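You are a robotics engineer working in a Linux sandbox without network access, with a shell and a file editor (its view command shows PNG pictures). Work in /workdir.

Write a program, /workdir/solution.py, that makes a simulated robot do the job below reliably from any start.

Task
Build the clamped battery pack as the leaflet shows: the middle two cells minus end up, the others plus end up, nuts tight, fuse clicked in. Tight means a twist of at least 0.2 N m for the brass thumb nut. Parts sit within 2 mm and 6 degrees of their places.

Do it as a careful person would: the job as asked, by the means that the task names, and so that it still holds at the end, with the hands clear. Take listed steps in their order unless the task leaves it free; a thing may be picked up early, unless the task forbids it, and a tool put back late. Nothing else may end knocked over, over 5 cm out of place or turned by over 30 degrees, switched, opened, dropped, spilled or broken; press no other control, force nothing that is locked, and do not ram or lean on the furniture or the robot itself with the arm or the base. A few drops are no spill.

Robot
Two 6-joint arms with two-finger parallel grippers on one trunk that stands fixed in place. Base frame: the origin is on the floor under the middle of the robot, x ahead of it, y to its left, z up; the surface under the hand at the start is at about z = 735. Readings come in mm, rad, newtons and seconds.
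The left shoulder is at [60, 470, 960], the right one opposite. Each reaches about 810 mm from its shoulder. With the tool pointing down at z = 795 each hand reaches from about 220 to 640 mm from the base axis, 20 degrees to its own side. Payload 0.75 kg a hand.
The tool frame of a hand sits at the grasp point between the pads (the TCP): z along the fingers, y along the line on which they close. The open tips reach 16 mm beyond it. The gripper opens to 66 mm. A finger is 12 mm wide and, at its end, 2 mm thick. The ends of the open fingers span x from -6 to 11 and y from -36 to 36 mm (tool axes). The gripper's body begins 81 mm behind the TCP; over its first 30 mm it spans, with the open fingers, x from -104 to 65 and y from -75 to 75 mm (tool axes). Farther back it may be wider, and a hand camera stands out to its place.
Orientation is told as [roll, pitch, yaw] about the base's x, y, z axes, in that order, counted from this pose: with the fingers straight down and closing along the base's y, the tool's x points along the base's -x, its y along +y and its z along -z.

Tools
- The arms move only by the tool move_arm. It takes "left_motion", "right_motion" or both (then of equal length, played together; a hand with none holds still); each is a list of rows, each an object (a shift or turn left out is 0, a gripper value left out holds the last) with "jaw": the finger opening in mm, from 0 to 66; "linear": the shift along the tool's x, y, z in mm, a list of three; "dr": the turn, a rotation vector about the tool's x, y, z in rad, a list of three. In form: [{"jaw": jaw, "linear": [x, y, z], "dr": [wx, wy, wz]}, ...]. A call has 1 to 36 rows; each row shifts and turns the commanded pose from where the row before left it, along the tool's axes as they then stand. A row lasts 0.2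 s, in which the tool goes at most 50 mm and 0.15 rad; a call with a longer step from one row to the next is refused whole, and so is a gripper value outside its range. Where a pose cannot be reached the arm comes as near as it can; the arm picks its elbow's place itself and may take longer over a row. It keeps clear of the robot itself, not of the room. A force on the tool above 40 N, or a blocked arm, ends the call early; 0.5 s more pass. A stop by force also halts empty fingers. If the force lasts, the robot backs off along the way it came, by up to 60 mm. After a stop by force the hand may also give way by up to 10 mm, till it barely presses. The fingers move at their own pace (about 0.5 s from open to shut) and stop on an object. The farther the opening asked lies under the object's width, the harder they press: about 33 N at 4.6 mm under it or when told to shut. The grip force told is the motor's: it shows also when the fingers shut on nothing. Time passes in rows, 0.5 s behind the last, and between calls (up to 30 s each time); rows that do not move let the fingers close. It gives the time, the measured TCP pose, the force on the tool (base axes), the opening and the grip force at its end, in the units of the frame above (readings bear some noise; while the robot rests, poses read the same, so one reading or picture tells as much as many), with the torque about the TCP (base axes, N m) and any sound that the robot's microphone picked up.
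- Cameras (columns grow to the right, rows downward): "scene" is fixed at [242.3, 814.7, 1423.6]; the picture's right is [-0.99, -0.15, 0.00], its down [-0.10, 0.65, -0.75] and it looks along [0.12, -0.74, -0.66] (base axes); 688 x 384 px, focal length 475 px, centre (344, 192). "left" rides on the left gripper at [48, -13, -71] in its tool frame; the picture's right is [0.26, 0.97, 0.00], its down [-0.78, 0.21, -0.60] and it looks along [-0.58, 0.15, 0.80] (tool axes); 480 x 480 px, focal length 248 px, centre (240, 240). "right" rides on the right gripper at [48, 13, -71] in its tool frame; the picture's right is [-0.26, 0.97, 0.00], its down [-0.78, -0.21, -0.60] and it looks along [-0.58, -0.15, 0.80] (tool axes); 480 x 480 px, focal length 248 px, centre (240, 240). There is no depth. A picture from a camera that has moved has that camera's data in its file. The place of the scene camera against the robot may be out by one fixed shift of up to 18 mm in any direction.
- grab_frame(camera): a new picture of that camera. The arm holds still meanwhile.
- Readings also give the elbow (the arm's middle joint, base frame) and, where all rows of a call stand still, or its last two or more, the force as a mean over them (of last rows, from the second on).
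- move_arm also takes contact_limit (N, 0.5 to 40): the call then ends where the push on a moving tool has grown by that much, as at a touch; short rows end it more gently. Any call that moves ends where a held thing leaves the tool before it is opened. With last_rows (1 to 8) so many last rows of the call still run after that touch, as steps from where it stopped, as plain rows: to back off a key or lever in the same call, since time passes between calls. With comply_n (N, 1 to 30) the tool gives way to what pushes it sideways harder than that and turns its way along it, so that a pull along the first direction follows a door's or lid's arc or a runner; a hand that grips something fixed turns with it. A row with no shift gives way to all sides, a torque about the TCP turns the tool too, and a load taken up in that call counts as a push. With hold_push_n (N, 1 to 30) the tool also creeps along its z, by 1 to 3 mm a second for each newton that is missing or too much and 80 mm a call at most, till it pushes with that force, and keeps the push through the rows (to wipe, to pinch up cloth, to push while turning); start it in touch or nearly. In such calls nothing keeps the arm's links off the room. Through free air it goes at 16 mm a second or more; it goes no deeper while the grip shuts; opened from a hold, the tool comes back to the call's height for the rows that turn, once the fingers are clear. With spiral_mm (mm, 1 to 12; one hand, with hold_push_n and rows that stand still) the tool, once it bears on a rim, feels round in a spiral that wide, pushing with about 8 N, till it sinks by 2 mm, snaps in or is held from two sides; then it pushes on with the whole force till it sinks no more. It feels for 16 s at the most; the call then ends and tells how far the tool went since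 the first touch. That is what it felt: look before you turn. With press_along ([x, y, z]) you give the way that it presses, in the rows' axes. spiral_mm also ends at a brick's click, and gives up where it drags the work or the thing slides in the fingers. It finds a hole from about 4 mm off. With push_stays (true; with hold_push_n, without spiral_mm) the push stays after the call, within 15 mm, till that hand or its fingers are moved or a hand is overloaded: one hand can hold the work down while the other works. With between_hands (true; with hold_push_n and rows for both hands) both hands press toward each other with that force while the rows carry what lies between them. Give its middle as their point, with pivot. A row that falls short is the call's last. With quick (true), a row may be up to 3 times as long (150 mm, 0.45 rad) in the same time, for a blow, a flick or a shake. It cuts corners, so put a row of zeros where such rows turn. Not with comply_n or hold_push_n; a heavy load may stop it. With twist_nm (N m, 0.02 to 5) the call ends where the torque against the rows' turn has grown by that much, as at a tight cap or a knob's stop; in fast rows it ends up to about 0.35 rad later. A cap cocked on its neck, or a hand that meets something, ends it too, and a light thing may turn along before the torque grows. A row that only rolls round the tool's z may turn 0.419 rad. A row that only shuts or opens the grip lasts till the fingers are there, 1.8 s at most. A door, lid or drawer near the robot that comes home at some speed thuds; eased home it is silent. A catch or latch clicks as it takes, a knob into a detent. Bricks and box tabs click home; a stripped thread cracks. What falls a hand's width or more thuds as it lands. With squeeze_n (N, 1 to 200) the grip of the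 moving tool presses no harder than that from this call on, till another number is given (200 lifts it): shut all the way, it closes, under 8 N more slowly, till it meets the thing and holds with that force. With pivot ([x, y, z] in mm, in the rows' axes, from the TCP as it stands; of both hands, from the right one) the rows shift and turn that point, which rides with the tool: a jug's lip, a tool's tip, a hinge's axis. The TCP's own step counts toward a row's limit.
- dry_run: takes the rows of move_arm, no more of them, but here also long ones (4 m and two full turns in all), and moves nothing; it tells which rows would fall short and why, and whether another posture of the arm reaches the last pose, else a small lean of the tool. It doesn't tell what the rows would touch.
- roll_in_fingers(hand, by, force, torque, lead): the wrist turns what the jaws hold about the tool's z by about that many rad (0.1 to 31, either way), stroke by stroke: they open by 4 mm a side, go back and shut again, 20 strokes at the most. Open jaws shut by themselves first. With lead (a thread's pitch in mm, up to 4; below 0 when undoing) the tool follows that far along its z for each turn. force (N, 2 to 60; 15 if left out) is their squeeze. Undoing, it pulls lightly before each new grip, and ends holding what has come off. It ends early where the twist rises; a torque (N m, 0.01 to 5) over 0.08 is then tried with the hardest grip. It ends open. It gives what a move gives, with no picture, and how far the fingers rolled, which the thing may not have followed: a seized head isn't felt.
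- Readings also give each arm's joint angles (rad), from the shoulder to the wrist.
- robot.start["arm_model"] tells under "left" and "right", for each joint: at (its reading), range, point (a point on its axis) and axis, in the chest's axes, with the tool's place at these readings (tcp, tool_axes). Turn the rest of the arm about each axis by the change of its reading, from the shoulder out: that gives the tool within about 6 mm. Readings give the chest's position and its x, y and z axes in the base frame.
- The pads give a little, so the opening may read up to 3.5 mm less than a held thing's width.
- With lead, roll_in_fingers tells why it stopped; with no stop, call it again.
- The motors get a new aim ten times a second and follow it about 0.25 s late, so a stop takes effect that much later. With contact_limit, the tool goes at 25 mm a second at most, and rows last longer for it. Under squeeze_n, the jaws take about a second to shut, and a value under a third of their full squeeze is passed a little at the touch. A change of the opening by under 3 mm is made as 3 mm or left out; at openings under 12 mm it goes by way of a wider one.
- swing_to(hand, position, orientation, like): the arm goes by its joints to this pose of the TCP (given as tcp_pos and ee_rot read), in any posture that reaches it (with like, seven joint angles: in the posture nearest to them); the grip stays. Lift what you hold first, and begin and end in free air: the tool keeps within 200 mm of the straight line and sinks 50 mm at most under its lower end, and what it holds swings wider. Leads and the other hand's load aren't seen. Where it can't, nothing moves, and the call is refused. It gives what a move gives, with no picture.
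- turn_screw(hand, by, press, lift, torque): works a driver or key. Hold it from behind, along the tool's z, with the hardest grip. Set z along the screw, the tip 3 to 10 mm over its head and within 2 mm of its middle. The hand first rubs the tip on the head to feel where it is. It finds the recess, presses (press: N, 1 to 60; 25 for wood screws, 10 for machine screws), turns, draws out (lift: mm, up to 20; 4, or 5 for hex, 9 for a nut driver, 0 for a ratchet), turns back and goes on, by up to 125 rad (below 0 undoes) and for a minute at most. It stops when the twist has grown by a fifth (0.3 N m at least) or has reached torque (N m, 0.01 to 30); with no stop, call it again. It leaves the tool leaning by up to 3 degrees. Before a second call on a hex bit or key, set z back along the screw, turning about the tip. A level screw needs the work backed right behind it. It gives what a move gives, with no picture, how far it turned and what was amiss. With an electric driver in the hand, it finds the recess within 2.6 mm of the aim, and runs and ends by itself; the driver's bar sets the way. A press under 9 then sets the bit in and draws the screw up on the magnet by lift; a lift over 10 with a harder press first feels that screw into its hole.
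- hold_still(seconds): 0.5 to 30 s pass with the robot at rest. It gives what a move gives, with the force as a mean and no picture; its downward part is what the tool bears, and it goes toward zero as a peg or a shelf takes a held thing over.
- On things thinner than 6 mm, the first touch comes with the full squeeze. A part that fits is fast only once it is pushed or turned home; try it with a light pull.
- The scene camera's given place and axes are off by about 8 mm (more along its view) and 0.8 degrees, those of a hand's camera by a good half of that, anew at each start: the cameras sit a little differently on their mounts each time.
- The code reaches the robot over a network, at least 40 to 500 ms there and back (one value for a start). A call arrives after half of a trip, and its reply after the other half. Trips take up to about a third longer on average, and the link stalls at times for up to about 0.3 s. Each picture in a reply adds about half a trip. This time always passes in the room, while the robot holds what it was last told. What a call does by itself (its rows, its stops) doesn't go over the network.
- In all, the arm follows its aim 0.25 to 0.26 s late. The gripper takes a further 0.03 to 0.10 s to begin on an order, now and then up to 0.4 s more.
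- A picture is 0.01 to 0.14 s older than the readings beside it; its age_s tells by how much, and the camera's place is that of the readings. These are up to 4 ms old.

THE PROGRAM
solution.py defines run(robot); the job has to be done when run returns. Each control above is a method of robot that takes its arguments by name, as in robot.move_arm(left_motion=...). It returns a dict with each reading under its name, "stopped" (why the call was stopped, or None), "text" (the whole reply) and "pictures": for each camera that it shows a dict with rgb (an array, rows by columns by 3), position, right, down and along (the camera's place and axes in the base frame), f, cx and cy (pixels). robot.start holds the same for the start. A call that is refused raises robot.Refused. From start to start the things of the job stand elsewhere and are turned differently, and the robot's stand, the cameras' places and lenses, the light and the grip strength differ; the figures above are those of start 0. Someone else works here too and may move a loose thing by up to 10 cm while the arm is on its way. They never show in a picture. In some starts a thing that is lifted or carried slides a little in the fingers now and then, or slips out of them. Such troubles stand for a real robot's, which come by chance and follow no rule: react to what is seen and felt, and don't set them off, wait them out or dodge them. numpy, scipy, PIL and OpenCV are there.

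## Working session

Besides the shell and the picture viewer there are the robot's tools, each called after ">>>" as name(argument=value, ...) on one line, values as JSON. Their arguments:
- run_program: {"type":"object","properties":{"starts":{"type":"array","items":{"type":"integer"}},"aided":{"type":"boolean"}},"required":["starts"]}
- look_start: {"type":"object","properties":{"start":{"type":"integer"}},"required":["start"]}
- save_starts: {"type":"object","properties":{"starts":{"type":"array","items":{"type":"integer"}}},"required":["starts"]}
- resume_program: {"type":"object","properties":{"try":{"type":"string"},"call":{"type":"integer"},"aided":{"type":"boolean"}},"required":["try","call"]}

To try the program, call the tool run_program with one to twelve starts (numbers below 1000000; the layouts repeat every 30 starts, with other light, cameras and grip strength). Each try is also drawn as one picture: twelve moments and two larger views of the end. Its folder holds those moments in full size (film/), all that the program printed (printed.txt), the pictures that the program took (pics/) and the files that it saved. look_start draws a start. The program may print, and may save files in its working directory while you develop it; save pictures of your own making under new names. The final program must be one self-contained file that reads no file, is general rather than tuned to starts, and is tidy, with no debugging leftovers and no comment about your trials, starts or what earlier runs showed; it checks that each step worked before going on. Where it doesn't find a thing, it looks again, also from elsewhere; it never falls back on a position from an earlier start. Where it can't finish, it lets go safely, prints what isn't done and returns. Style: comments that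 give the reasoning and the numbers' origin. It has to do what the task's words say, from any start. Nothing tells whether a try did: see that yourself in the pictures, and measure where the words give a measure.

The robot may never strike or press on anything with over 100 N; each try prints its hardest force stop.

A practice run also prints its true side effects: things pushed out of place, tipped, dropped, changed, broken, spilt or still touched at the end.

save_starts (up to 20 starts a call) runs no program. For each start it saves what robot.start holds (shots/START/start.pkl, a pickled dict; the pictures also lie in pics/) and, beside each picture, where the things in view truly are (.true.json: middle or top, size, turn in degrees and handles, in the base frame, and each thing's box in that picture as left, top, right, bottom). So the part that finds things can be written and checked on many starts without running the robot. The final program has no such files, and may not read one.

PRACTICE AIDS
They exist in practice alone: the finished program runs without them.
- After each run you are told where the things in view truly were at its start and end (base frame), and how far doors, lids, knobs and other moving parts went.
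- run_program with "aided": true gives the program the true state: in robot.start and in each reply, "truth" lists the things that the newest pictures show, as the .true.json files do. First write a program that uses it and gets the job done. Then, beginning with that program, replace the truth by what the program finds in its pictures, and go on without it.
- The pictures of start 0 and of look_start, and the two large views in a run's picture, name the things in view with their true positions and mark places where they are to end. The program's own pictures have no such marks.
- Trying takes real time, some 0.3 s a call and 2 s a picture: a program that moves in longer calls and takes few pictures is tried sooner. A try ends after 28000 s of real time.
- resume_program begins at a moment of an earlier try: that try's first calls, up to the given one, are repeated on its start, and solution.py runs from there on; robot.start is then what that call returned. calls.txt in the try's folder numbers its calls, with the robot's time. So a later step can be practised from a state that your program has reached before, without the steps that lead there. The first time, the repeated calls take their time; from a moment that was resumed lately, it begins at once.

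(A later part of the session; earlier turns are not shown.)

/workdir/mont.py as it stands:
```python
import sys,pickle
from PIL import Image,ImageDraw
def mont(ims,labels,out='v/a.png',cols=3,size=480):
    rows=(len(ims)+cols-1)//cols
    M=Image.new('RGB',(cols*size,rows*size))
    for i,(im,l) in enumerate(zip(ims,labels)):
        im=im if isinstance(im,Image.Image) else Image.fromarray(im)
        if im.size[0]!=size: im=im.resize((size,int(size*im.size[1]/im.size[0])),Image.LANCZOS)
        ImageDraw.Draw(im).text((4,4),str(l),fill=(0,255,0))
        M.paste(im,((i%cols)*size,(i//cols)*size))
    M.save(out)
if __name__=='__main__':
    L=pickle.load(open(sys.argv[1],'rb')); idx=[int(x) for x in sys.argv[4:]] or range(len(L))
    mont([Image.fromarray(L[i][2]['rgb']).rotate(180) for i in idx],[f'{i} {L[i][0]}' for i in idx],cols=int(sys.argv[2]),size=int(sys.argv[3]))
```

```bash
cd /workdir && cat src/c_shapes.py
```

```text
# ---------------------------------------------------------------------------
# Shapes.  Sizes were measured in close pictures of the parts.  In a part's own
# frame z counts from its underside and +x points to the pack's plus end.
# ---------------------------------------------------------------------------
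class Shape:
    """Edges to look for, and the solids that the part is made of."""

    def __init__(self, name, ends=2):
        self.name = name
        self.ends = ends                   # 1: its two ends differ, 2: they are alike, 0: it is round
        self.edges = np.zeros((0, 13))     # point, tangent, normals of the two faces that meet, weight
        self.boxes, self.posts = [], []

    def add(self, points, tangent, face, other_face, weight):
        columns = [np.broadcast_to(c, points.shape) for c in (points, tangent, face, other_face)]
        self.edges = np.vstack([self.edges, np.c_[np.hstack(columns), np.full(len(points), weight)]])
        return self

    def line(self, start, end, face=Z, other_face=Z, weight=1.0, gap=2.5):
        way = np.subtract(end, start)
        shares = np.linspace(0, 1, max(2, int(norm(way) / gap)) + 2)[1:-1, None]
        return self.add(start + shares * way, unit(way), face, other_face, weight)

    def rectangle(self, x, y, half_x, half_y, z, weight=1.0, gap=1.5):
        corners = [(x + i * half_x, y + j * half_y, z) for i, j in ((1, 1), (-1, 1), (-1, -1), (1, -1))]
        for k in range(4):
            self.line(corners[k - 1], corners[k], weight=weight, gap=gap)
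        return self

    def ring(self, x, y, radius, z, weight=1.0, face=Z, wall=False):
        """A circle on a face, at a wall (`wall`), or where the two meet."""
        out = about(2, np.linspace(0, 2 * math.pi, max(12, int(2.5 * radius)), endpoint=False))[..., 0]
        return self.add(out * radius + (x, y, z), np.cross(Z, out), face, out if wall else face, weight)

    def box(self, half_x, half_y, low, high, corner=0.0, foot=0.3, gap=2.5, x=0.0):
        """A block.  Its foot counts little by default, as it lies in the block's own shadow."""
        for out, along, depth, length in ((X, Y, half_x, half_y), (Y, X, half_y, half_x)):
            for side in (out, -out):
                middle, reach = X * x + side * depth, along * (length - corner)
                self.line(middle - reach + Z * high, middle + reach + Z * high, side, Z, 1.0, gap)
                self.line(middle - reach + Z * low, middle + reach + Z * low, side, -Z, foot, gap)
        for i, j in ((1, 1), (-1, 1), (-1, -1), (1, -1)) if not corner else ():
            upright = np.array([x + i * half_x, j * half_y, 0])
            self.line(upright + Z * low, upright + Z * high, i * X, j * Y, 0.7, gap)
        return self.solid((x - half_x, -half_y, low), (x + half_x, half_y, high))

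    def solid(self, low, high):
        self.boxes.append(np.array([low, high], float))
        return self

    def post(self, x, y, radius, low, high, weight=1.0, foot=0.3, top=1.0):
        self.posts.append((x, y, radius, low, high, weight))
        return self.ring(x, y, radius, high, top, Z, True).ring(x, y, radius, low, foot, -Z, True)

    def samples(self, eye):
        """Points, tangents and weights of the edges that face an eye, with the posts' silhouettes."""
        edges = self.edges
        sight = unit(eye - edges[:, :3])
        facing = np.maximum((sight * edges[:, 6:9]).sum(1), (sight * edges[:, 9:12]).sum(1)) > 0.08
        parts = [edges[facing & (edges[:, 12] > 0)]]
        for x, y, radius, low, high, weight in self.posts:
            away = eye[:2] - (x, y)
            half = math.acos(min(1, radius / norm(away)))
            for angle in math.atan2(away[1], away[0]) + np.array([half, -half]) if half > 0.3 else ():
                foot = np.array([x + radius * math.cos(angle), y + radius * math.sin(angle), 0])
                parts.append(Shape('').line(foot + Z * low, foot + Z * high, weight=weight).edges)
        edges = np.vstack(parts)
        broadside = norm(np.cross(edges[:, 3:6], unit(eye - edges[:, :3])), axis=1)     # seen end on, an edge says little
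        return edges[:, :3], edges[:, 3:6], edges[:, 12] * broadside

    def hides(self, points, eye, grow=-0.4):
        """Which points the solids, grown by so much, hide from the eye."""
        ray = eye - points
        ray[np.abs(ray) < 1e-6] = 1e-6
        hidden = np.zeros(len(points), bool)
        for low, high in self.boxes:
            a, b = (low - grow - points) / ray, (high + grow - points) / ray
            hidden |= np.maximum(np.minimum(a, b).max(1), 0) < np.minimum(np.maximum(a, b).min(1), 1)
        for x, y, radius, low, high, _ in self.posts:
            off, square = points[:, :2] - (x, y), (ray[:, :2] ** 2).sum(1)
            nearest = -(off * ray[:, :2]).sum(1) / square
            half = np.sqrt(np.maximum(nearest ** 2 - ((off ** 2).sum(1) - (radius + grow) ** 2) / square, 0))
            a, b = (low - grow - points[:, 2]) / ray[:, 2], (high + grow - points[:, 2]) / ray[:, 2]
            hidden |= (np.maximum(np.maximum(nearest - half, np.minimum(a, b)), 0)
                       < np.minimum(np.minimum(nearest + half, np.maximum(a, b)), 1))
        return hidden

    def skin(self):
        """Points about 3 mm apart on the solids, for working out clearances."""
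        span = lambda low, high: np.linspace(low, high, int((high - low) / 3) + 2)
        parts = []
        for low, high in self.boxes:
            points = grid(*map(span, low, high))
            parts.append(points[((points == low) | (points == high))[:, :2].any(1) | (points[:, 2] == high[2])])
        for x, y, radius, low, high, _ in self.posts:
            angle, z = grid(span(0, 2 * math.pi * radius)[1:] / radius, span(low, high)).T
            parts.append(np.c_[x + radius * np.cos(angle), y + radius * np.sin(angle), z])
        return np.vstack(parts)

    def hulls(self):
        """The corners of each solid."""
        return [grid(*box.T) for box in self.boxes] + [
            np.array([(x + i, y + j, z) for i, j in circle(radius) for z in (low, high)])
            for x, y, radius, low, high, _ in self.posts]

    def middle(self):
        return (self.skin.min(0) + self.skin.max(0)) / 2


ROD_X, ROD_TOP = 50.0, 102.0
SLOTS = [(x, y) for x in (-24.0, 0.0, 24.0) for y in (-12.0, 12.0)]


def slab(name, half_y, top, ends, ridge=None):
    """One of the four big parts: 124 long with round corners, and perhaps a ridge round plate pockets."""
    shape = Shape(name, ends).box(62, half_y, 0, top, corner=5)
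    if ridge:
        shape.edges = shape.edges[(np.abs(shape.edges[:, 0]) > 42) | (shape.edges[:, 2] < 1)]
        for side in (1, -1):
            shape.line((-40, 28.1 * side, ridge), (40, 28.1 * side, ridge), Y * side, Z)
            shape.solid((-41, 26.1 * side - 2, top), (41, 26.1 * side + 2, ridge))
            shape.solid((38.4 * side - 2.6, -28, top), (38.4 * side + 2.6, 28, ridge))
        shape.rectangle(0, 0, 35.7, 24.1, ridge, 0.3, 2.5)
    return shape


def bored(shape, top, rod_hole, cell_hole=None):
    for x in (-ROD_X, ROD_X):
        shape.ring(x, 0, rod_hole, top)
    for x, y in SLOTS if cell_hole else ():
        shape.ring(x, y, cell_hole, top)
    return shape


def labelled(shape):
    """The red plus label and the black minus label."""
    return shape.rectangle(51, -19, 8, 5, 8).rectangle(-51, -19, 8, 5, 8)


def with_rods(shape):
    for x in (-ROD_X, ROD_X):
        shape.post(x, 0, 2.85, 8, 99.7, weight=0.6, foot=0, top=0.5).solid((x - 1, -1, 99), (x + 1, 1, ROD_TOP))
    return shape


BASE = with_rods(labelled(slab('base', 29, 8, 1, ridge=10)))
LOWER = bored(slab('lower frame', 28, 12, 2), 12, 4.1, 10)
UPPER = bored(slab('upper frame', 28, 7, 1, ridge=9), 7, 3.5, 9.5)
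TERMINAL = bored(labelled(slab('terminal plate', 28, 8, 1)), 8, 3.5)
TERMINAL.box(17, 7, 8, 19, foot=1, gap=1.5).rectangle(0, 0, 11.2, 2, 19, 0.5)      # the fuse holder and its slot
TERMINAL.post(24, 18.5, 4.3, 8, 15, top=0.3).post(-24, 18.5, 4.3, 8, 15, top=0.3)
NARROW = Shape('narrow plate').box(10.5, 23, 0, 4, corner=2, foot=0.5, gap=2)
WIDE = Shape('wide plate').box(22.5, 23, 0, 4, corner=2, foot=0.5, gap=2)
CELL = Shape('cell', 0).post(0, 0, 9, 0.5, 64.5, weight=0.6, top=0).ring(0, 0, 8, 64.5, 2.0)
SLEEVE = Shape('sleeve', 0).post(0, 0, 8, 0, 46).ring(0, 0, 3.3, 46).ring(0, 0, 3.3, 0, face=-Z)
NUT = Shape('nut', 0).post(0, 0, 12.4, 5, 14, foot=0.6).ring(0, 0, 2.7, 14, 2.0)
NUT.post(0, 0, 7, 0, 5, weight=0.2, foot=0, top=0)
FUSE = Shape('fuse').box(14.3, 4.35, 10, 30, foot=0.7, gap=1.5)
FUSE.box(4.1, 0.5, 0, 10, foot=1, gap=1.5, x=6).box(4.1, 0.5, 0, 10, foot=1, gap=1.5, x=-6)
SLABS = BASE, LOWER, UPPER, TERMINAL
COUNTS = {BASE: 1, LOWER: 1, UPPER: 1, TERMINAL: 1, WIDE: 2, NARROW: 2, CELL: 6, SLEEVE: 2, NUT: 2, FUSE: 1}


class Stance:
    """A way that a part can rest on the bench, and the pattern of colour that it then shows."""

    def __init__(self, shape, rests, pattern, usual=True):
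        self.shape, self.rests = shape, rests      # its possible poses in the pattern's frame
        self.pattern = pattern                     # (colour, height, points, weight); weight below 0: not this colour
        self.usual = usual                         # False: only after a fall
        self.round = shape.ends == 0 and rests[0][2, 2] > 0.5


def oblong(colour, half_x, half_y, z):
    def rim(grow):
        corners = np.array([(1, 1), (-1, 1), (-1, -1), (1, -1), (1, 1)]) * (half_x + grow, half_y + grow)
        return np.vstack([np.linspace(a, b, 11)[1::2] for a, b in zip(corners, corners[1:])])
    return [(colour, z, rim(-2.5), 0.5), (colour, z, rim(3), -0.5)]


def circle(radius):
    return about(2, np.linspace(0, 2 * math.pi, 12, endpoint=False))[:, :2, 0] * radius


def washer(colour, radius, z):
    return [(colour, z, circle(0.68 * radius), 0.5), (colour, z, circle(0.5), -0.25),
            (colour, z, circle(radius + 3), -0.25)]


def standing_cell(floor, in_block):
    """A bright cap over a purple side, with or without the block's grey round it."""
    return [('white', floor + 65, circle(4.5), 0.3), ('white', floor + 65, circle(9.5), -0.2),
            *(('purple', floor + z, np.zeros((1, 2)), 0.1) for z in (24, 32, 40)),
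            ('grey', BLOCK_TOP, circle(14), 0.2 if in_block else -0.2)]


def lying(length, radius):
    """A thing on its side, its middle over the origin, pointing either way along x."""
    return [pose(Z * radius, rot(Z * turn) @ rot(Y * 90 * DEG) @ rot(Z * 90 * DEG)) @ pose(-Z * length / 2)
            for turn in (0, math.pi)]


EITHER_WAY = [pose(), flat(0, 0, 0, math.pi)]
RACK, BLOCK_FLOOR, BLOCK_TOP, FUSE_STAND = 12, 4, 20, 6      # how high the rack, cell block and stand carry their parts
WELL = Shape('cell block').solid((-21, -21, 0), (21, 21, BLOCK_TOP))
STANCES = [
    Stance(UPPER, EITHER_WAY, oblong('orange', 62, 28, 7)),
    Stance(LOWER, [pose()], oblong('grey', 62, 28, 12)),
    Stance(BASE, EITHER_WAY, oblong('grey', 62, 29, 8)),
    Stance(TERMINAL, EITHER_WAY, oblong('grey', 62, 28, 8)),
    *(Stance(plate, [pose(Z * z)], oblong('orange', half, 23, z + 4))
      for plate, half in ((WIDE, 22.5), (NARROW, 10.5)) for z in (RACK, 0)),
    Stance(CELL, [pose(Z * BLOCK_FLOOR)], standing_cell(BLOCK_FLOOR, True)),
    Stance(CELL, [pose()], standing_cell(0, False)),
    Stance(CELL, lying(65, 9)[:1], oblong('purple', 29, 9, 9), usual=False),
    Stance(SLEEVE, [pose()], washer('white', 8, 46)),
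    Stance(SLEEVE, lying(46, 8)[:1], oblong('white', 23, 8, 8), usual=False),
    Stance(NUT, [pose()], washer('yellow', 12.4, 14)),
    Stance(FUSE, [pose(Z * FUSE_STAND)], oblong('yellow', 14.5, 4.5, FUSE_STAND + 30)),
    Stance(FUSE, lying(40, 4.5), oblong('yellow', 10, 14.5, 9)),
]


def finger_edges(jaw):
    """The fingers' edges that their own camera sees against the bench, in the hand frame."""
    shape = Shape('fingers')
    for side in (1, -1):
        for start, end, weight, gap in (((4.8, 0, 0), (-4.9, 0, 0), 1, 1),
                                        ((-4.9, 0, 0), (-26.7, 6.05, -60.7), 1, 2),
                                        ((4.8, 2.03, 0), (12.7, 19.1, -39), 1, 1.5),
                                        ((-2, 2, -19.5), (-21, 7.4, -71.7), 0.5, 2)):
            shape.line(*(np.add(p, Y * jaw / 2) * (1, side, 1) for p in (start, end)), X, -Z, weight, gap)
    return shape


def finger_hulls(jaw):
    """Corners of the convex pieces of both fingers: tapered blade, knuckle and carriage."""
    pieces = [[(x, y, 0) for x in (-4.9, 4.8) for y in (0, 2)]
              + [(x, y, z) for x, z in ((16.1, -55.7), (-28.5, -65.7)) for y in (5, 26.5)],
              [(x, y, z) for x, z in ((16.1, -54.7), (26, -62), (26.5, -71), (20, -85), (-33.5, -85), (-33.5, -70),
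                                      (-26.5, -60.7)) for y in (5, 27)]]
    return [(np.array(piece) + Y * jaw / 2) * (1, side, 1) for piece in pieces for side in (1, -1)]
```

```bash
cd /workdir && cat src/d_vision.py
```

```text
# ---------------------------------------------------------------------------
# Vision.  A part is found by its colour and outline, then its edges are
# fitted to the picture to a fraction of a pixel.
# ---------------------------------------------------------------------------
SIGHT_RANGE = 470.0       # farther off, a pixel covers 2 mm and the small parts blur
MAP_PITCH = 2.0
MAP = np.stack(np.meshgrid(*(np.arange(*span, MAP_PITCH) for span in BENCH), indexing='ij'), -1)


class Fit:
    """A shape's pose in a camera's frame, and what the picture alone says about it."""

    def __init__(self, view, shape, place, slope, misfit, share, shown):
        self.view, self.shape, self.place = view, shape, place
        self.share = share       # of the edges that should show, so many were found
        self.shown = shown       # of all edges that face the camera, so many are not hidden
        basis, self.root = np.linalg.qr(slope)
        self.offset = basis.T @ misfit

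    def misfit(self, place):
        """Six numbers, in standard deviations, for how badly another pose would match the picture."""
        return self.root @ unstep(inv(self.place) @ place) - self.offset

    @property
    def pose(self):
        return self.view.camera @ self.place


class View:
    """One picture of a hand camera."""

    def __init__(self, picture, arm):
        self.rgb, self.focal = picture['rgb'], picture['f']
        self.centre = np.array([picture['cx'], picture['cy']]) - 0.5
        self.arm, self.joints, self.jaw = arm, arm.joints, arm.jaw
        self.smooth = cv2.GaussianBlur(self.rgb.astype('f4'), (0, 0), 0.6)
        # Brightness and two colour differences: copper on wood differs in colour more than in brightness.
        self.image = cv2.transform(self.smooth, np.array([[.33, .34, .33], [1, -1, 0], [.4, .4, -.8]], 'f4'))
        self.covered, self.colours = np.zeros(self.rgb.shape[:2], 'u1'), {}
        for corners in finger_hulls(self.jaw) if arm.mount is not None else ():
            self.cover(carry(inv(arm.mount), corners), 3)

    @property
    def camera(self):
        return self.arm.camera_at(self.joints, self.arm.errors)

    def cover(self, points, margin):
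        """Leave out what a convex thing with these corners (camera frame) covers."""
        cv2.fillConvexPoly(self.covered, self.hull(points), 1)
        cv2.polylines(self.covered, [self.hull(points)], True, 1, 2 * margin)

    def hull(self, points):
        return cv2.convexHull(np.clip(self.pixels(points), -3000, 3000).round().astype('i4'))

    def pixels(self, points):
        return points[..., :2] / np.maximum(points[..., 2:], 1) * self.focal + self.centre

    def shows(self, pixels):
        inside = ((pixels > 3) & (pixels < np.array(self.covered.shape[::-1]) - 4)).all(-1)
        column, row = np.moveaxis(np.where(inside[..., None], pixels + 0.5, 0).astype(int), -1, 0)
        return inside & (self.covered[row, column] == 0)

    def faces(self, point):
        seen = carry(inv(self.camera), point)
        return norm(seen) < SIGHT_RANGE and np.abs(seen[:2]).max() < seen[2] * 1.1

    def outline(self, shape, place, blockers=()):
        """The edge samples that should show: points, pixels, normals in the picture, and weights."""
        eye = inv(place)[:3, 3]
        points, tangents, weights = shape.samples(eye)
        seen = carry(place, points)
        pixels = self.pixels(seen)
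        keep = self.shows(pixels) & (seen[:, 2] > 10) & ~shape.hides(points, eye)
        for other, at in blockers:
            keep &= ~other.hides(carry(inv(at), seen), inv(at)[:3, 3], 0.3)
        along = unit(self.pixels(carry(place, points + 0.1 * tangents)) - pixels)
        return points[keep], pixels[keep], along[keep, ::-1] * (1, -1), weights[keep]

    def seek_edges(self, pixels, normals, reach):
        """Offset and contrast of the most likely edge within `reach` pixels along each normal."""
        offsets = np.arange(-2 * reach - 3, 2 * reach + 4) * 0.5
        profile = 0
        for aside in (-1, 0, 1):
            at = (pixels + normals[:, ::-1] * (aside, -aside))[:, None] + normals[:, None] * offsets[:, None]
            profile = profile + cv2.remap(self.image, at.astype('f4'), None, cv2.INTER_CUBIC,
                                          borderMode=cv2.BORDER_REPLICATE) / 3
        rise, offsets = norm(profile[:, 2:] - profile[:, :-2], axis=2), offsets[2:-2]
        peak = (rise[:, 1:-1] >= rise[:, :-2]) & (rise[:, 1:-1] > rise[:, 2:])
        score = peak * np.sqrt(rise[:, 1:-1]) * np.exp(-0.7 * (offsets / reach) ** 2)
        rows, best = np.arange(len(pixels)), score.argmax(1)
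        before, top, after = (rise[rows, best + k] for k in range(3))
        found = score[rows, best] > 0
        return found * (offsets[best] + 0.25 * (before - after) / np.minimum(before - 2 * top + after, -1e-6)), found * top

    def fit(self, shape, guess, prior, blockers=(), reaches=(4, 3, 2, 2)):
        """Move a shape from a guess (camera frame) till its edges lie on the picture's.  None if too little shows."""
        place = guess
        for reach in reaches:
            points, pixels, normals, weights = self.outline(shape, place, blockers)
            if len(points) < 10:
                return None
            offsets, contrast = self.seek_edges(pixels, normals, reach)
            goals = (pixels * normals).sum(1) + offsets
            for turn in range(4):
                seen = carry(place, points)
                misfit = goals - (self.pixels(seen) * normals).sum(1)
                slope = np.c_[normals, -(normals * seen[:, :2]).sum(1) / seen[:, 2]] * self.focal / seen[:, 2:]
                slope = slope @ place[:3, :3]
                # Faint edges and outliers count less.  Neighbours err alike, hence all of 0.8 px a sample.
                trust = np.sqrt(weights / (1 + 25 / (contrast ** 2 + 1e-9)) / (1 + (4 * misfit / reach) ** 2)) / 0.8
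                slope = np.c_[slope, np.cross(points, slope)] * trust[:, None]
                if turn < 3:
                    place = place @ step(np.linalg.solve(slope.T @ slope + prior, slope.T @ (misfit * trust)
                                                         - prior @ unstep(inv(guess) @ place)))
        found = weights @ ((np.abs(misfit) < 1) & (contrast > 4))
        whole = shape.samples(inv(place)[:3, 3])[2].sum()
        return Fit(self, shape, place, slope, misfit * trust, found / weights.sum(), weights.sum() / whole)

    def grain(self):
        """Direction of the edge at each pixel, as cosine and sine of twice its angle; fades where there is none."""
        image = cv2.GaussianBlur(self.image, (0, 0), 1.0)
        across, down = cv2.Sobel(image, -1, 1, 0) / 8, cv2.Sobel(image, -1, 0, 1) / 8
        xx, yy, xy = (across ** 2).sum(2), (down ** 2).sum(2), (across * down).sum(2)
        return np.dstack([xx - yy, 2 * xy]) / (xx + yy + 6)[..., None] * (1 - self.covered[..., None])

    def match(self, shape, places):
        """For many nearby poses (camera frame): how well the picture's edges run along the shape's."""
        points, _, normals, weights = self.outline(shape, places[len(places) // 2])
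        if len(points) < 10:
            return np.zeros(len(places))
        wanted = np.c_[normals[:, 0] ** 2 - normals[:, 1] ** 2, 2 * normals.prod(1)] * (weights / weights.sum())[:, None]
        return np.concatenate([(self.sample(self.grain, part, points) * wanted).sum((1, 2))
                               for part in np.array_split(places, len(places) // 4000 + 1)])

    def sample(self, image, places, points):
        seen = points @ np.swapaxes(places[:, :3, :3], 1, 2) + places[:, None, :3, 3]
        return cv2.remap(image, self.pixels(seen).astype('f4'), None, cv2.INTER_LINEAR)

    def sight(self, shape, guess, span, sink=1.0, lean=0.005, blockers=()):
        """Fit a thing that rests within `span` mm of a pose (base frame).

        Its height and tilt are taken as known to `sink` mm and `lean` rad.
        """
        camera, middle = inv(self.camera), carry(guess, shape.middle)
        still = shape.ends == 0 and abs(guess[2, 2]) > 0.9
        across = np.linspace(-span, span, 13)
        turns = [0] if still else np.linspace(-1, 1, 7) * min(0.2, span / norm(shape.middle - shape.skin, axis=1).max())
        tries = grid(across, across, sink * np.array([-1.5, 0, 1.5] if sink > 3 else [0]), turns)
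        places = camera @ pose(tries[:, :3] + middle, about(2, tries[:, 3])) @ pose(-middle) @ guess
        place = places[self.match(shape, places).argmax()]
        axes = np.kron(np.eye(2), (self.camera @ place)[:3, :3])
        prior = axes.T @ spread((span, span, sink), (lean, lean, 0.1)) @ axes
        return self.fit(shape, place, prior, [(other, camera @ at) for other, at in blockers],
                        (6, 4, 3, 2, 2) if sink > 3 else (3, 2, 2))

    def tint(self):
        """Log of red over green, of blue over green, and of brightness, each against the bench's wood."""
        red, green, blue = np.moveaxis(np.log(self.smooth + 4) - self.arm.wood, -1, 0)
        return red - green, blue - green, (red + green + blue) / 3

    def colour(self, name):
        """1 where a pixel has this colour, -1 where not.  Limits lie between the parts' measured tints."""
        if not self.colours:
            red, blue, bright = self.tint
            glare = self.smooth[..., 0] > 246        # on copper and brass, red saturates first
            self.colours = {'wood': (np.abs(red) < 0.075) & (np.abs(blue) < 0.11) & (bright > -0.8),
                            'grey': (blue > 0.13) & (blue < 0.42) & (red < -0.03),
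                            'white': (blue > 0.06) & (blue < 0.42) & (red < 0.03) & (bright > -0.35),
                            'purple': blue > 0.48,
                            'orange': (red > 0.13) & (blue < 0) | glare & (blue < 0.12),
                            'yellow': (blue < -0.2) & (red < 0.22) | glare & (red < 0)}
        return (2 * self.colours[name].astype('f4') - 1) * (1 - self.covered)

    def overhead(self, image, z):
        """An image of this picture laid on the MAP, as if all in it lay so high over the bench."""
        (left, front), size = MAP[0, 0], MAP.shape[1::-1]
        plane = inv(self.camera)[:3] @ [[0, MAP_PITCH, left], [MAP_PITCH, 0, front], [0, 0, TABLE + z], [0, 0, 1]]
        lens = np.c_[np.eye(3, 2) * self.focal, [*self.centre, 1]]
        return cv2.warpPerspective(image, lens @ plane, size, flags=cv2.INTER_LINEAR | cv2.WARP_INVERSE_MAP) * self.near

    def near(self):
        """The part of the MAP that is in front of the camera, and near enough to be seen well."""
        seen = carry(inv(self.camera), np.dstack([MAP, np.full(MAP.shape[:2], TABLE)]))
        return (norm(seen, axis=2) < SIGHT_RANGE) & (seen[..., 2] > 30)

    def bare(self):
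        """Where on the MAP this picture shows bare bench: the colour of wood, and no edges near."""
        shade = cv2.GaussianBlur(self.tint[2], (0, 0), 1.0)
        rough = np.hypot(cv2.Sobel(shade, -1, 1, 0), cv2.Sobel(shade, -1, 0, 1)) / 8 > 0.035
        plain = (self.colour('wood') > 0) & ~rough
        return self.overhead(cv2.erode(plain.astype('f4'), np.ones((5, 5))), 0) > 0.9

    def clear_of(self, things):
        """1 where the picture shows none of these things, else 0."""
        clear = np.ones(self.covered.shape, 'u1')
        for thing in things:
            for corners in thing.shape.hulls:
                seen = carry(inv(self.camera) @ thing.pose, corners)
                if seen[:, 2].min() > 10:
                    cv2.fillConvexPoly(clear, self.hull(seen), 0)
        return clear

    def candidates(self, stance, known):
        """Poses on the bench where a stance's pattern of colour shows, the best first."""
        clear = self.clear_of(known)
        layers = [(self.overhead(self.colour(name) * clear, z), points, weight)
                  for name, z, points, weight in stance.pattern]
        scores, yaws = np.zeros((2, *MAP.shape[:2]))
        for yaw in [0] if stance.round else np.arange(0, math.pi, (5 if stance.shape in SLABS else 10) * DEG):
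            score = 0
            for layer, points, weight in layers:
                cells = np.round(points @ rot(Z * yaw)[:2, :2].T / MAP_PITCH).astype(int)
                half = np.abs(cells).max()
                padded, (rows, columns) = np.pad(layer, half), layer.shape
                score = score + sum(padded[i:i + rows, j:j + columns] for i, j in cells + half) * (weight / len(cells))
            yaws[score > scores] = yaw
            scores = np.maximum(score, scores)
        found = []
        while len(found) < 8 and scores.max() > 0.4:
            best = np.unravel_index(scores.argmax(), scores.shape)
            found.append(flat(*MAP[best], TABLE, yaws[best]))
            scores[norm(MAP - MAP[best], axis=2) < (40 if stance.shape in SLABS else 14)] = 0
        return found

    def likeness(self, stance, at):
        """How well the picture shows a stance's pattern at this pose: 1 is perfect."""
        place = (inv(self.camera) @ at)[None]
        return sum(weight * self.sample(self.colour(name), place, np.insert(points, 2, z, axis=1)).mean()
                   for name, z, points, weight in stance.pattern)


def find_mount(views, sign):
    """The camera's pose in the hand frame, from the fingers at several openings."""
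    along, right = unit(np.array([-0.578, 0.152 * sign, 0.802])), np.array([0.256 * sign, 0.967, 0])   # from the task
    right = unit(right - along * (along @ right))
    told = inv(pose((48, -13 * sign, -71), np.c_[right, np.cross(along, right), along])) @ TCP_TO_HAND
    hand = told
    for span in (17, 2):
        places = hand @ pose(grid(*[np.linspace(-span, span, 21)] * 3))
        hand = places[sum(view.match(finger_edges(view.jaw), places) for view in views).argmax()]
    fits = [view.fit(finger_edges(view.jaw), hand, spread(5, 0.05)) for view in views]
    if min(fit.share if fit else 0 for fit in fits) < 0.5:
        raise Trouble('the fingers do not show clearly')
    # The mount's turn is told to about a third of a degree, its place only to several mm.
    misfit = lambda six: np.concatenate([unstep(inv(told) @ hand @ step(six)) / np.repeat([6, 0.006], 3)]
                                        + [fit.misfit(hand @ step(six)) for fit in fits])
    off, slope = jacobian(misfit, np.zeros(6))
    return inv(hand @ step(-np.linalg.lstsq(slope, off, rcond=None)[0]))


def calibrate(arms, stays):
    """Fit the arms' errors to all sightings.

    A stay is a thing with the fits made while it stood untouched.  It stands
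    level at a known height, so only its place and turn on the bench are free.
    """
    fits = [fit for stay in stays for fit in stay.fits]
    owner = np.array([k for k, stay in enumerate(stays) for _ in stay.fits])
    camera = np.array([arms.index(fit.view.arm) for fit in fits])
    joints, roots, offsets, undo = (np.array(list(map(get, fits))) for get in (
        lambda f: f.view.joints, lambda f: f.root, lambda f: f.offset, lambda f: inv(f.place)))

    def misfits(error, move):
        cameras = np.zeros((len(fits), 4, 4))
        for k, arm in enumerate(arms):
            cameras[camera == k] = arm.camera_at(joints[camera == k], arm.errors + error)
        poses = np.array([stay.pose for stay in stays])
        poses = pose(poses[:, :3, 3] + (*move[:2], 0), rot(Z * move[2]) @ poses[:, :3, :3])
        return (roots @ unstep(undo @ inv(cameras) @ poses[owner])[..., None])[..., 0] - offsets

    count = len(ERROR_SPREAD)
    for _ in range(5):
        off, slope = jacobian(lambda v: misfits(v[:count], v[count:]).ravel(), np.zeros(count + 3))
        off, slope = off.reshape(-1, 6), slope.reshape(len(fits), 6, -1)
        badness = (off ** 2).sum(1)
        trust = 1 / np.sqrt(1 + badness / max(12, 2 * np.median(badness)))      # a wrong match must not count
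        full = np.zeros((len(fits), 6, 2 * count + 3 * len(stays)))
        for row, part, k, j in zip(full, slope, camera, owner):
            row[:, k * count:(k + 1) * count], row[:, 2 * count + 3 * j:][:, :3] = part[:, :count], part[:, count:]
        full = (full * trust[:, None, None]).reshape(6 * len(fits), -1)
        hold = np.r_[ERROR_SPREAD, ERROR_SPREAD, np.tile([50, 50, 0.1], len(stays))] ** -2.0
        known = np.r_[arms[0].errors, arms[1].errors, np.zeros(3 * len(stays))]
        change = -np.linalg.solve(full.T @ full + np.diag(hold), full.T @ (off * trust[:, None]).ravel() + hold * known)
        for k, arm in enumerate(arms):
            arm.errors = arm.errors + change[k * count:(k + 1) * count]
        for stay, (x, y, yaw) in zip(stays, change[2 * count:].reshape(-1, 3)):
            stay.pose = pose(stay.pose[:3, 3] + (x, y, 0), rot(Z * yaw) @ stay.pose[:3, :3])
    return badness
```

```bash
cd /workdir && cat src/e_world.py lib.py build.py p_survey.py m18.py
```

```text
# ---------------------------------------------------------------------------
# What is on the bench.
# ---------------------------------------------------------------------------
class Thing:
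    def __init__(self, shape, at):
        self.shape, self.pose = shape, at
        self.fits = []           # the sightings since it was last touched
        self.seat = None         # its pose in the pack, once it is built in

    @property
    def middle(self):
        return carry(self.pose, self.shape.middle)

    @property
    def skin(self):
        return carry(self.pose, self.shape.skin)


def good(fit, share=0.8, shown=0.4):
    return fit is not None and fit.share > share and fit.shown > shown


def best_of(fits):
    return max((fit for fit in fits if fit), key=lambda fit: fit.share, default=None)


class World:
    """The parts that have been found, and the pictures that they were found in."""

    def __init__(self, arms):
        self.arms, self.things, self.stays = arms, [], []

    def all(self, shape):
        return [thing for thing in self.things if thing.shape is shape]

    def blockers(self, but, at):
        """What may hide a thing at this pose: the other things near it, and the block round a cell."""
        near = [(thing.shape, thing.pose) for thing in self.things
                if thing is not but and norm(thing.middle[:2] - at[:2, 3]) < 130]
        if but.shape is CELL and abs(carry(at, CELL.middle)[2] - TABLE - BLOCK_FLOOR - CELL.middle[2]) < 2:
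            near.append((WELL, flat(*at[:2, 3], TABLE)))
        return near

    def sight(self, view, thing, span, sink=1.0):
        return view.sight(thing.shape, thing.pose, span, sink, blockers=self.blockers(thing, thing.pose))

    def find_bearings(self, views):
        """Calibrate roughly on the four big parts, which can be told even from a camera that is 6 degrees out."""
        stays = []
        for stance in STANCES[:len(SLABS)]:
            fits = [best_of(view.sight(stance.shape, at @ rest, 10, sink=10, lean=0.05)
                            for at in view.candidates(stance, [])[:3] for rest in stance.rests) for view in views]
            fits = [fit for fit in fits if good(fit, 0.85, 0.6)]
            if fits:
                first = best_of(fits).pose
                stays.append(Thing(stance.shape, flat(*first[:2, 3], TABLE, yaw_of(first))))
                for fit in fits:
                    if stance.shape.ends == 2 and fit.pose[:3, 0] @ first[:3, 0] < 0:
                        fit = fit.view.fit(fit.shape, fit.place @ EITHER_WAY[1], spread(5, 0.05))
                    stays[-1].fits.append(fit)
        if stays:
            calibrate(self.arms, stays)
        return stays

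    def discover(self, shape, views, usual=True):
        """Add things of this shape that the pictures show, the most convincing first, till all are there."""
        trials = []
        for stance in STANCES:
            for view in views if stance.shape is shape and stance.usual == usual else ():
                for at in view.candidates(stance, self.things):
                    if any(stance is other and norm(at[:2, 3] - spot) < 6 for _, other, spot, _ in trials):
                        continue
                    fits = [(self.sight(view, Thing(shape, at @ rest), 6), rest) for rest in stance.rests]
                    fit, rest = max(fits, key=lambda pair: pair[0].share if pair[0] else 0)
                    if good(fit, 0.72, 0.3):
                        at = fit.pose @ inv(rest)
                        at = flat(*at[:2, 3], TABLE, yaw_of(at))
                        thing = Thing(shape, at @ rest)
                        trials.append((self.weigh(thing, stance, at, views), stance, at[:2, 3], thing))
        for weight, _, _, thing in sorted(trials, key=lambda trial: -trial[0]):
            if weight > 0.25 and len(self.all(shape)) < COUNTS[shape] and not self.overlaps(thing):
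                self.things.append(thing)
                self.stays.append(thing)
        return trials

    def weigh(self, thing, stance, at, views):
        """The evidence for a thing.  A true part has its edges and colours in every picture that shows its place."""
        total = 0
        for view in views:
            fit = self.sight(view, thing, 3) if view.faces(thing.middle) else None
            if fit and fit.shown > 0.3:
                likeness = view.likeness(stance, fit.pose @ inv(thing.pose) @ at)
                total += fit.shown * (2 * (fit.share - 0.8) + likeness / fit.shown ** 0.5 - 0.45)
                if good(fit):
                    thing.fits.append(fit)
        return total

    def overlaps(self, thing):
        return any(cKDTree(other.skin[:, :2]).query(thing.skin[:, :2])[0].min() < 1.5 for other in self.things)
import glob,pickle,sys,time
exec(compile(''.join(open(p).read() for p in sorted(glob.glob('/workdir/src/[a-y]_*.py'))),'/workdir/solution.py','exec'))
from mont import mont
np.set_printoptions(suppress=True,linewidth=200)
class Fake:
    start=None
def fake_arm(side):
    a=Arm.__new__(Arm); a.side=side; a.sign=1 if side=='left' else -1; a.errors=np.zeros(14); a.mount=None; a.held=None; return a
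def mkview(a,d):
    a.joints=d['q']; a.jaw=d['jaw']; return View(d['pic'],a)
def draw(v,items,size=480,crop=True,col=(0,255,0)):
    uv=np.vstack([v.outline(sh,T)[1] for sh,T in items]+[np.zeros((0,2))])
    if crop and len(uv):
        lo,hi=uv.min(0)-10,uv.max(0)+10; side=(hi-lo).max(); lo=(lo+hi-side)/2
    else: lo,side=np.zeros(2),480
    M=np.array([[-1,0,lo[0]+side],[0,-1,lo[1]+side]])*(size/side); im=cv2.warpAffine(v.rgb,M,(size,size),flags=cv2.INTER_CUBIC)
    for p in uv@M[:,:2].T+M[:,2]: cv2.circle(im,tuple((p*16).astype(int)),12 if crop else 6,col,-1,cv2.LINE_AA,4)
    return im
SHP={'pack base':BASE,'lower cell frame':LOWER,'upper cell frame':UPPER,'terminal plate':TERMINAL,'narrow copper plate':NARROW,'wide copper plate':WIDE,'pack cell':CELL,'spacer sleeve':SLEEVE,'brass thumb nut':NUT}
def truths(D):
    S={}
    for d in D:
        for t in d.get('truth') or []:
            if t['name'] in SHP: S[t['name'],tuple(t['centre'])]=(SHP[t['name']],flat(*t['centre'][:2],t['foot_top_z'][0],t['yaw']*DEG))
    return list(S.values())
class Stay:
    def __init__(s,sh,p): s.shape,s.pose,s.fits=sh,p,[]
def load010(st):
    D=pickle.load(open(f'/workdir/runs/010_start{st}/log.pkl','rb'))[:-1]; M=pickle.load(open('/workdir/mounts010.pkl','rb'))
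    A=[fake_arm(s) for s in('left','right')]
    for a in A: a.mount=M[st,a.side]
    return A,[mkview(A[d['side']=='right'],d) for d in D if d['tag']=='view'],truths(D)
def setwood(A,V):
    for a in A:
        W=[]
        for v in V:
            if v.arm is a:
                c=carry(inv(v.camera),grid(np.arange(280,620,10),np.arange(0,350,10),[735])); uv=v.pixels(c); u=(uv[v.shows(uv)&(c[:,2]>10)]+.5).astype(int); W.append(v.smooth[u[:,1],u[:,0]])
        a.wood=np.median(np.log(np.vstack(W)+4),0).astype('f4')
BYNAME={s.name:s for s in COUNTS}
def world010(st):
    A,V,T=load010(st); e,th=pickle.load(open(f'/workdir/v/w{st}.pkl','rb')); W=World(A); W.things=[Thing(BYNAME[n],p) for n,p in th]
    for a,x in zip(A,e): a.errors=x
    setwood(A,V); P=np.array([W.all(sh)[0].pose[:2,3] for sh in SLABS]); Q=np.array([[p[:2,3] for s,p in T if s is sh][0] for sh in SLABS])
    p,q=P-P.mean(0),Q-Q.mean(0); a=math.atan2((q[:,0]*p[:,1]-q[:,1]*p[:,0]).sum(),(p*q).sum()); M=flat(*P.mean(0),0,a)@flat(*-Q.mean(0))
    return A,V,[(s,M@p) for s,p in T],W
def measure(make,d,items,rounds=4,free=None,sink=.7,lean=.004):
    """items: [view, pose(base frame), blockers]"""
    free=free or list(d)
    for _ in range(rounds):
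        Hs=np.eye(len(free))*.3; gs=np.zeros(len(free)); sh=make(d); alt=[make({**d,k:d[k]+1e-5}) for k in free]; Q=[]
        for v,at,bl in items:
            f=v.sight(sh,at,3,sink,lean,bl)
            if not good(f,.65,.4): continue
            T=f.place; eye=inv(T)[:3,3]; P,uv,n,W=v.outline(sh,T,[(o,inv(v.camera)@p) for o,p in bl]); allP=sh.samples(eye)[0]; idx=cKDTree(allP).query(P)[1]; off,c=v.seek_edges(uv,n,2)
            AP=[a.samples(eye)[0] for a in alt]
            if any(len(a)!=len(allP) for a in AP): continue
            res=lambda P,T:(v.pixels(carry(T,P))*n).sum(1); r0=res(P,T)
            Jp=np.array([(res(a[idx],T)-r0)/1e-5 for a in AP]).T; Jt=np.array([(res(P,T@step(e*1e-5))-r0)/1e-5 for e in np.eye(6)]).T
            w=np.sqrt(W*c**2/(c**2+25)/(1+(off/.6)**2))[:,None]; ax=np.kron(np.eye(2),f.pose[:3,:3]); Pr=ax.T@spread((9,9,sink),(lean,lean,1))@ax
            Jp=Jp*w;Jt=Jt*w;r=off*w[:,0]; Htt=inv(Jt.T@Jt+Pr); gt=Jt.T@r-Pr@unstep(inv(at)@f.pose); B=Jp.T@Jt
            Hs+=Jp.T@Jp-B@Htt@B.T; gs+=Jp.T@r-B@Htt@gt; Q.append(f)
        for k,x in zip(free,np.linalg.solve(Hs,gs)): d[k]+=x
    print(len(Q),'share %.2f'%np.mean([f.share for f in Q]),{k:f'{d[k]:.2f}±{e:.2f}' for k,e in zip(free,np.sqrt(np.diag(inv(Hs))))}); return Q
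import sys,glob
parts=sorted(glob.glob('/workdir/src/[a-y]_*.py'))
s=''.join(open(p).read() for p in parts)
for extra in sys.argv[1:]: s+='\n\n'+open('/workdir/'+extra).read()
open('/workdir/solution.py','w').write(s)
import pickle
def aim(x,y,z,yaw,tilt): return pose((x,y,z),rot(Z*yaw*DEG)@rot(-Y*tilt*DEG)@POINT_DOWN)
VIEWS={'left':[(300,400,950,0,-10),(470,380,940,-10,-10),(440,150,940,-25,-8),(290,130,950,-20,-10),(380,90,930,50,-5),(400,250,930,-110,0),(520,120,930,-50,12)],
 'right':[(300,-260,950,0,-10),(470,-230,940,0,-10),(420,-100,940,20,0),(290,-40,950,15,-8),(340,-40,930,95,0),(400,-100,920,-45,0),(480,-30,920,45,18)]}
def run(robot):
    D=[]; A=[Arm(robot,s) for s in('left','right')]
    def rec(a,tag):
        g=robot.grab_frame(camera=a.side); D.append(dict(tag=tag,side=a.side,q=a.joints,jaw=a.jaw,pic=g['pictures'][a.side],truth=g.get('truth')))
    def go(a,h):
        q=a.joints_for(h); n=int(abs(q-a.joints).max()/.1)+2; s=(1-np.cos(np.arange(1,n+1)/n*np.pi))/2
        if not a.follow(a.joints+(q-a.joints)*s[:,None]): print('stop',a.text[-300:])
    try:
        for a in A: a.jump(a.joints_for(aim(300,400*a.sign,980,0,-10)))
        for a in A:
            for j in(50,35,20): a.grip(j); rec(a,'jaw')
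            a.grip(66)
            for v in VIEWS[a.side]: go(a,aim(*v)); rec(a,'view')
            go(a,aim(300,400*a.sign,980,0,-10))
        rng=np.random.default_rng(int(robot.start['left_tcp_pos'][0]*10)); E=[]
        for i in range(24):
            a=A[1]; r=rng.uniform(430,560); t=rng.choice([0,0,15]); r+=t*3; az=rng.uniform(35,55); mode=i%6
            h=aim(60+r*np.cos(az*DEG),-470+r*np.sin(az*DEG),870,az+(rng.uniform(-90,90) if t==0 else 0),t); go(a,pose(Z*40)@h); e=[]; off=np.zeros(3)
            for k,z in enumerate((12,6,3,0) if mode<4 else (6,6,6,6,0)):
                goal=pose(Z*z)@h; a.line(pose(off)@goal,pace=10 if k==0 else (10,1.5,10,1.5,10,10)[mode]); err=goal[:3,3]-a.hand[:3,3]
                if mode in(2,3,5): off=off+.6*err
                e.append(np.r_[rot(-Z*az*DEG)@err,rotvec(a.hand@inv(goal))])
            E.append((mode,r,t,np.array(e)))
        D.append(dict(tag='servo',E=E))
    finally: pickle.dump(D,open('log.pkl','wb'))
from lib import *
for st in map(int,sys.argv[1:]):
    A,V,T=load010(st); t0=time.time()
    setwood(A,V); W=World(A); S=W.find_bearings(V); t1=time.time()
    print(st,[[sum(f.view.arm is a for f in s.fits) for a in A] for s in S],end=' ')
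    for v in V: v.__dict__.pop('near',None)
    for sh in COUNTS:
        tr=W.discover(sh,V); w=sorted([t[0] for t in tr],reverse=True); acc=sorted([t[0] for t in tr if t[3] in W.things],reverse=True)
        rej=[t[0] for t in tr if t[3] not in W.things and not W.overlaps(t[3])]
        print(sh.name[:4],'%d/%d'%(len(acc),COUNTS[sh]),'%.1f'%min(acc,default=0),'[%.1f]'%max(rej) if rej else '',end='|')
        if sh in(TERMINAL,CELL,FUSE): calibrate(A,[s for s in W.stays if s.fits])
    E=[min((norm(t.middle-carry(p,sh.middle)),) for t in W.all(sh))[0] if W.all(sh) else 99 for sh,p in T]
    print(' off',np.round([np.median(E),max(E)],1),round(t1-t0),round(time.time()-t1))
    pickle.dump(([a.errors for a in A],[(t.shape.name,t.pose) for t in W.things]),open(f'v/w{st}.pkl','wb'))
```

```bash
cd /workdir && cat lay.py && python3 lay.py | head -80; ls shots/0 shots/0/pics; cat mont.py; ls v | head -80
```

```text
import json,pickle,numpy as np
ab={'pack base':'B','narrow copper plate':'n','wide copper plate':'w','lower cell frame':'L','pack cell':'c','spacer sleeve':'s','upper cell frame':'U','terminal plate':'T'}
def things(st):
    seen={}
    for c in('scene','left','right'):
        for t in json.load(open(f'shots/{st}/pics/000_{c}.true.json'))['things']:
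            seen[(t['name'],tuple(t['centre']))]=t
    return list(seen.values())
if __name__=='__main__':
  for st in range(30):
    T=things(st); s=''
    for t in T:
        n=ab.get(t['name'],t['name']); c=t['centre']
        if n=='c' and c[2]>769: continue
        if n=='w': continue
        s+=f"{n}({c[0]:.0f},{c[1]:.0f}"+(f",{t['yaw']:.0f}" if n in 'BLUT' else '')+(f" t{t['tilt']}" if t['tilt'] else '')+(f" {t['size']} z{c[2]}" if len(n)>1 else '')+") "
    C=np.array([t['centre'] for t in T if t['name']=='pack cell' and t['centre'][2]>769])
    print(st,s,'C',len(C),C.mean(0)[:2].round())
0 B(447,146,-80) n(309,413) n(283,243) L(411,349,-101) c(296,-1) s(464,-44) s(595,41) U(534,332,-77) T(567,121,172)  C 5 [ 346. -108.]
1 B(434,-117,9) n(290,205) n(290,33) L(421,156,75) s(552,-204) s(468,-196) U(582,50,-67) T(606,-115,-1)  C 6 [ 326. -289.]
2 B(535,-12,-122) n(468,331) n(455,159) L(379,53,-6) s(552,133) s(632,104) U(538,301,-91) T(661,225,93)  C 6 [ 369. -112.]
3 B(420,165,103) n(320,312) n(322,140) L(424,-2,-157) s(556,-228) s(398,-102) U(554,204,-108) T(582,-4,-48)  C 6 [ 392. -203.]
4 B(424,-24,-84) n(319,285) n(344,115) L(428,245,-85) s(547,-192) s(293,-194) U(556,190,-91) T(580,40,-116)  C 6 [ 411. -198.]
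5 B(297,8,103) n(304,308) n(293,136) L(486,13,-83) s(647,-179) s(420,-38) U(448,220,-72) T(600,54,63)  C 6 [ 371. -167.]
6 B(332,85,20) n(336,442) n(310,272) L(501,167,90) s(450,275) s(619,297) U(419,374,-89) T(574,195,-91)  C 6 [345. -59.]
7 B(331,158,-177) n(315,514) n(280,346) L(409,381,106) s(429,247) s(527,139) U(520,412,-68) T(519,236,-141)  C 6 [332.  14.]
8 B(335,66,-166) n(287,363) n(276,192) L(372,223,-97) s(620,-169) s(463,152) U(498,286,-119) T(507,49,169)  C 6 [ 326. -122.]
9 B(464,-21,-93) n(301,294) n(310,122) L(419,174,-94) s(507,-220) s(362,-9) U(503,234,-97) T(581,69,-15)  C 6 [ 312. -157.]
10 B(429,-85,4) n(373,288) n(316,126) L(371,17,159) s(607,-124) s(537,-145) U(492,221,-88) T(598,256,92)  C 6 [ 375. -202.]
11 B(402,33,-179) n(309,361) n(308,189) L(404,337,85) s(530,222) s(353,126) U(507,338,-109) T(555,101,-22)  C 6 [303. -88.]
12 B(279,22,-88) n(322,309) n(301,138) L(428,199,-80) s(448,-7) s(337,-77) U(556,226,-106) T(494,66,-2)  C 6 [ 430. -125.]
13 B(278,-37,96) n(347,436) n(312,267) L(323,134,161) s(610,367) s(430,125) U(466,408,-94) T(524,184,51)  C 6 [394. -47.]
14 B(531,-2,-103) n(338,310) n(301,142) L(617,260,94) s(423,187) s(592,-243) U(533,189,-82) T(383,13,37)  C 6 [ 334. -171.]
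15 B(462,100,-179) n(294,395) n(314,225) L(284,83,90) s(282,-87) s(371,213) U(465,305,-127) T(580,137,-102)  C 6 [372. -70.]
16 B(402,87,-162) n(339,389) n(344,217) L(429,259,-87) s(297,-10) s(485,-95) U(545,297,-104) T(557,95,-97)  C 6 [ 355. -113.]
17 B(445,100,-90) n(302,332) n(289,160) L(412,343,-98) s(314,105) s(368,180) U(536,290,-64) T(554,136,100)  C 6 [340. -16.]
18 B(331,78,-16) n(283,391) n(324,224) L(588,251,94) s(263,0) s(360,155) U(476,280,-119) T(497,101,146)  C 6 [ 337. -106.]
19 B(481,-109,86) n(331,284) n(339,112) L(356,-8,49) s(551,186) s(420,-100) U(449,255,-126) T(599,51,-3)  C 6 [ 342. -207.]
20 B(381,89,153) n(374,371) n(333,204) L(476,285,-82) s(543,4) s(500,-101) U(606,278,-84) T(580,105,-89)  C 6 [367. -91.]
21 B(508,1,8) n(283,277) n(301,106) L(410,142,-78) s(542,-139) s(486,-96) U(504,209,-97) T(604,218,-90)  C 6 [ 343. -120.]
22 B(372,19,-41) n(310,319) n(290,149) L(403,170,-108) s(262,-184) s(274,17) U(560,225,-116) T(523,-31,-6)  C 6 [ 358. -149.]
23 B(529,87,163) n(305,404) n(332,234) L(336,122,-147) s(440,-28) s(541,-57) U(475,290,-82) T(598,229,99)  C 6 [346. -75.]
24 B(459,80,-79) n(313,296) n(349,128) L(430,327,-86) s(279,-21) s(371,8) U(642,226,-111) T(630,84,-145)  C 6 [ 364. -105.]
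25 B(396,45,179) n(325,327) n(294,157) L(411,322,-98) s(498,-165) s(309,-53) U(604,235,-91) T(515,127,89)  C 6 [391. -98.]
26 B(372,0,142) n(372,301) n(347,130) L(615,175,-72) s(599,-97) s(263,-22) U(516,193,-80) T(587,21,-85)  C 6 [ 342. -142.]
27 B(438,42,53) n(302,312) n(331,143) L(294,-30,111) s(383,-98) s(541,-197) U(538,241,-95) T(581,-9,-16)  C 6 [ 352. -212.]
28 B(592,338,-86) n(321,408) n(364,241) L(363,44,-138) s(407,144) s(578,-39) U(460,294,-110) T(564,73,30)  C 6 [ 300. -115.]
29 B(380,91,-180) n(316,353) n(297,182) L(412,290,62) s(492,79) s(477,17) U(580,194,-69) T(587,48,-31)  C 6 [ 348. -122.]
shots/0:
pics
start.pkl

shots/0/pics:
000_left.json
000_left.png
000_left.true.json
000_right.json
000_right.png
000_right.true.json
000_scene.json
000_scene.png
000_scene.true.json
import sys,pickle
from PIL import Image,ImageDraw
def mont(ims,labels,out='v/a.png',cols=3,size=480):
    rows=(len(ims)+cols-1)//cols
    M=Image.new('RGB',(cols*size,rows*size))
    for i,(im,l) in enumerate(zip(ims,labels)):
        im=im if isinstance(im,Image.Image) else Image.fromarray(im)
        if im.size[0]!=size: im=im.resize((size,int(size*im.size[1]/im.size[0])),Image.LANCZOS)
        ImageDraw.Draw(im).text((4,4),str(l),fill=(0,255,0))
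        M.paste(im,((i%cols)*size,(i//cols)*size))
    M.save(out)
if __name__=='__main__':
    L=pickle.load(open(sys.argv[1],'rb')); idx=[int(x) for x in sys.argv[4:]] or range(len(L))
    mont([Image.fromarray(L[i][2]['rgb']).rotate(180) for i in idx],[f'{i} {L[i][0]}' for i in idx],cols=int(sys.argv[2]),size=int(sys.argv[3]))
a.png
b.png
det4.pkl
det7.pkl
m0.png
m1.png
m2.png
m3.png
m4.png
o1
o2
w0.pkl
w1.pkl
w10.pkl
w11.pkl
w2.pkl
w3.pkl
w4.pkl
w5.pkl
w6.pkl
w7.pkl
w8.pkl
w9.pkl
```

View /workdir/start0/pics/000_scene.png

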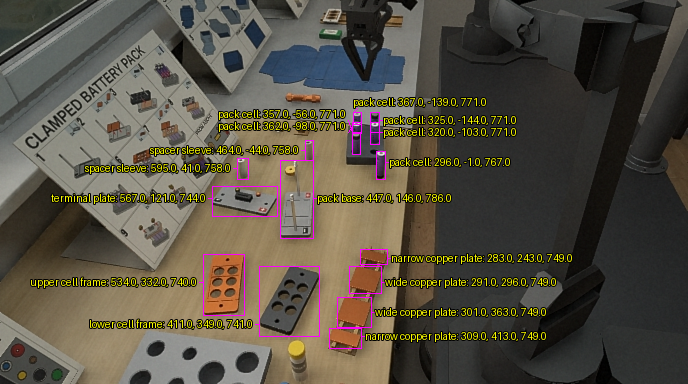

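```bash
cd /workdir && cat > m22.py <<'E'
from lib import *
from PIL import Image
st=int(sys.argv[1]); D=pickle.load(open(f'/workdir/runs/010_start{st}/log.pkl','rb'))[:-1]
V=[d for d in D if d['tag']=='view']
mont([Image.fromarray(d['pic']['rgb']).rotate(180) for d in V[:12]],[d['side']+str(i) for i,d in enumerate(V)],cols=4,size=400)
E
python3 m22.py 0; python3 - <<'E'
import json
t=json.load(open('/workdir/shots/0/pics/000_scene.true.json'))
print({k:v for k,v in t.items() if k!='things'})
for x in t['things'][:3]: print(x)
E
ls runs; ls runs/010_start0; head -20 runs/010_start0/calls.txt
```

```text
{'time_s': 0.0}
{'name': 'pack base', 'centre': [447.0, 146.0, 786.0], 'size': [124.0, 58.0, 102.0], 'yaw': -80.0, 'tilt': 0, 'foot_top_z': [735.0, 837.0], 'box': [280, 160, 313, 238]}
{'name': 'narrow copper plate', 'centre': [309.0, 413.0, 749.0], 'size': [21.0, 46.0, 4.0], 'yaw': -99.0, 'tilt': 0, 'foot_top_z': [747.0, 751.0], 'box': [329, 328, 361, 348]}
{'name': 'wide copper plate', 'centre': [301.0, 363.0, 749.0], 'size': [45.0, 46.0, 4.0], 'yaw': -99.0, 'tilt': 0, 'foot_top_z': [747.0, 751.0], 'box': [337, 297, 371, 327]}
003_start1
004_start0
005_start0
006_start0
007_start22
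007_start27
007_start9
008_start20
009_start20
009_start50
010_start0
010_start1
010_start10
010_start11
010_start2
010_start3
010_start4
010_start5
010_start6
010_start7
010_start8
010_start9
011_start12
011_start13
012_start12
013_start12
013_start13
calls.txt
film
film.png
log.pkl
pics
printed.txt
solution.py
1 1.7 s swing_to
2 3.7 s swing_to
3 5.0 s move_arm
4 5.4 s grab_frame
5 6.9 s move_arm
6 7.3 s grab_frame
7 8.9 s move_arm
8 9.3 s grab_frame
9 11.2 s move_arm
10 12.7 s move_arm
11 13.0 s grab_frame
12 15.7 s move_arm
13 16.1 s grab_frame
14 18.8 s move_arm
15 19.2 s grab_frame
16 21.8 s move_arm
17 22.2 s grab_frame
18 26.0 s move_arm
19 26.4 s grab_frame
20 34.0 s move_arm
```

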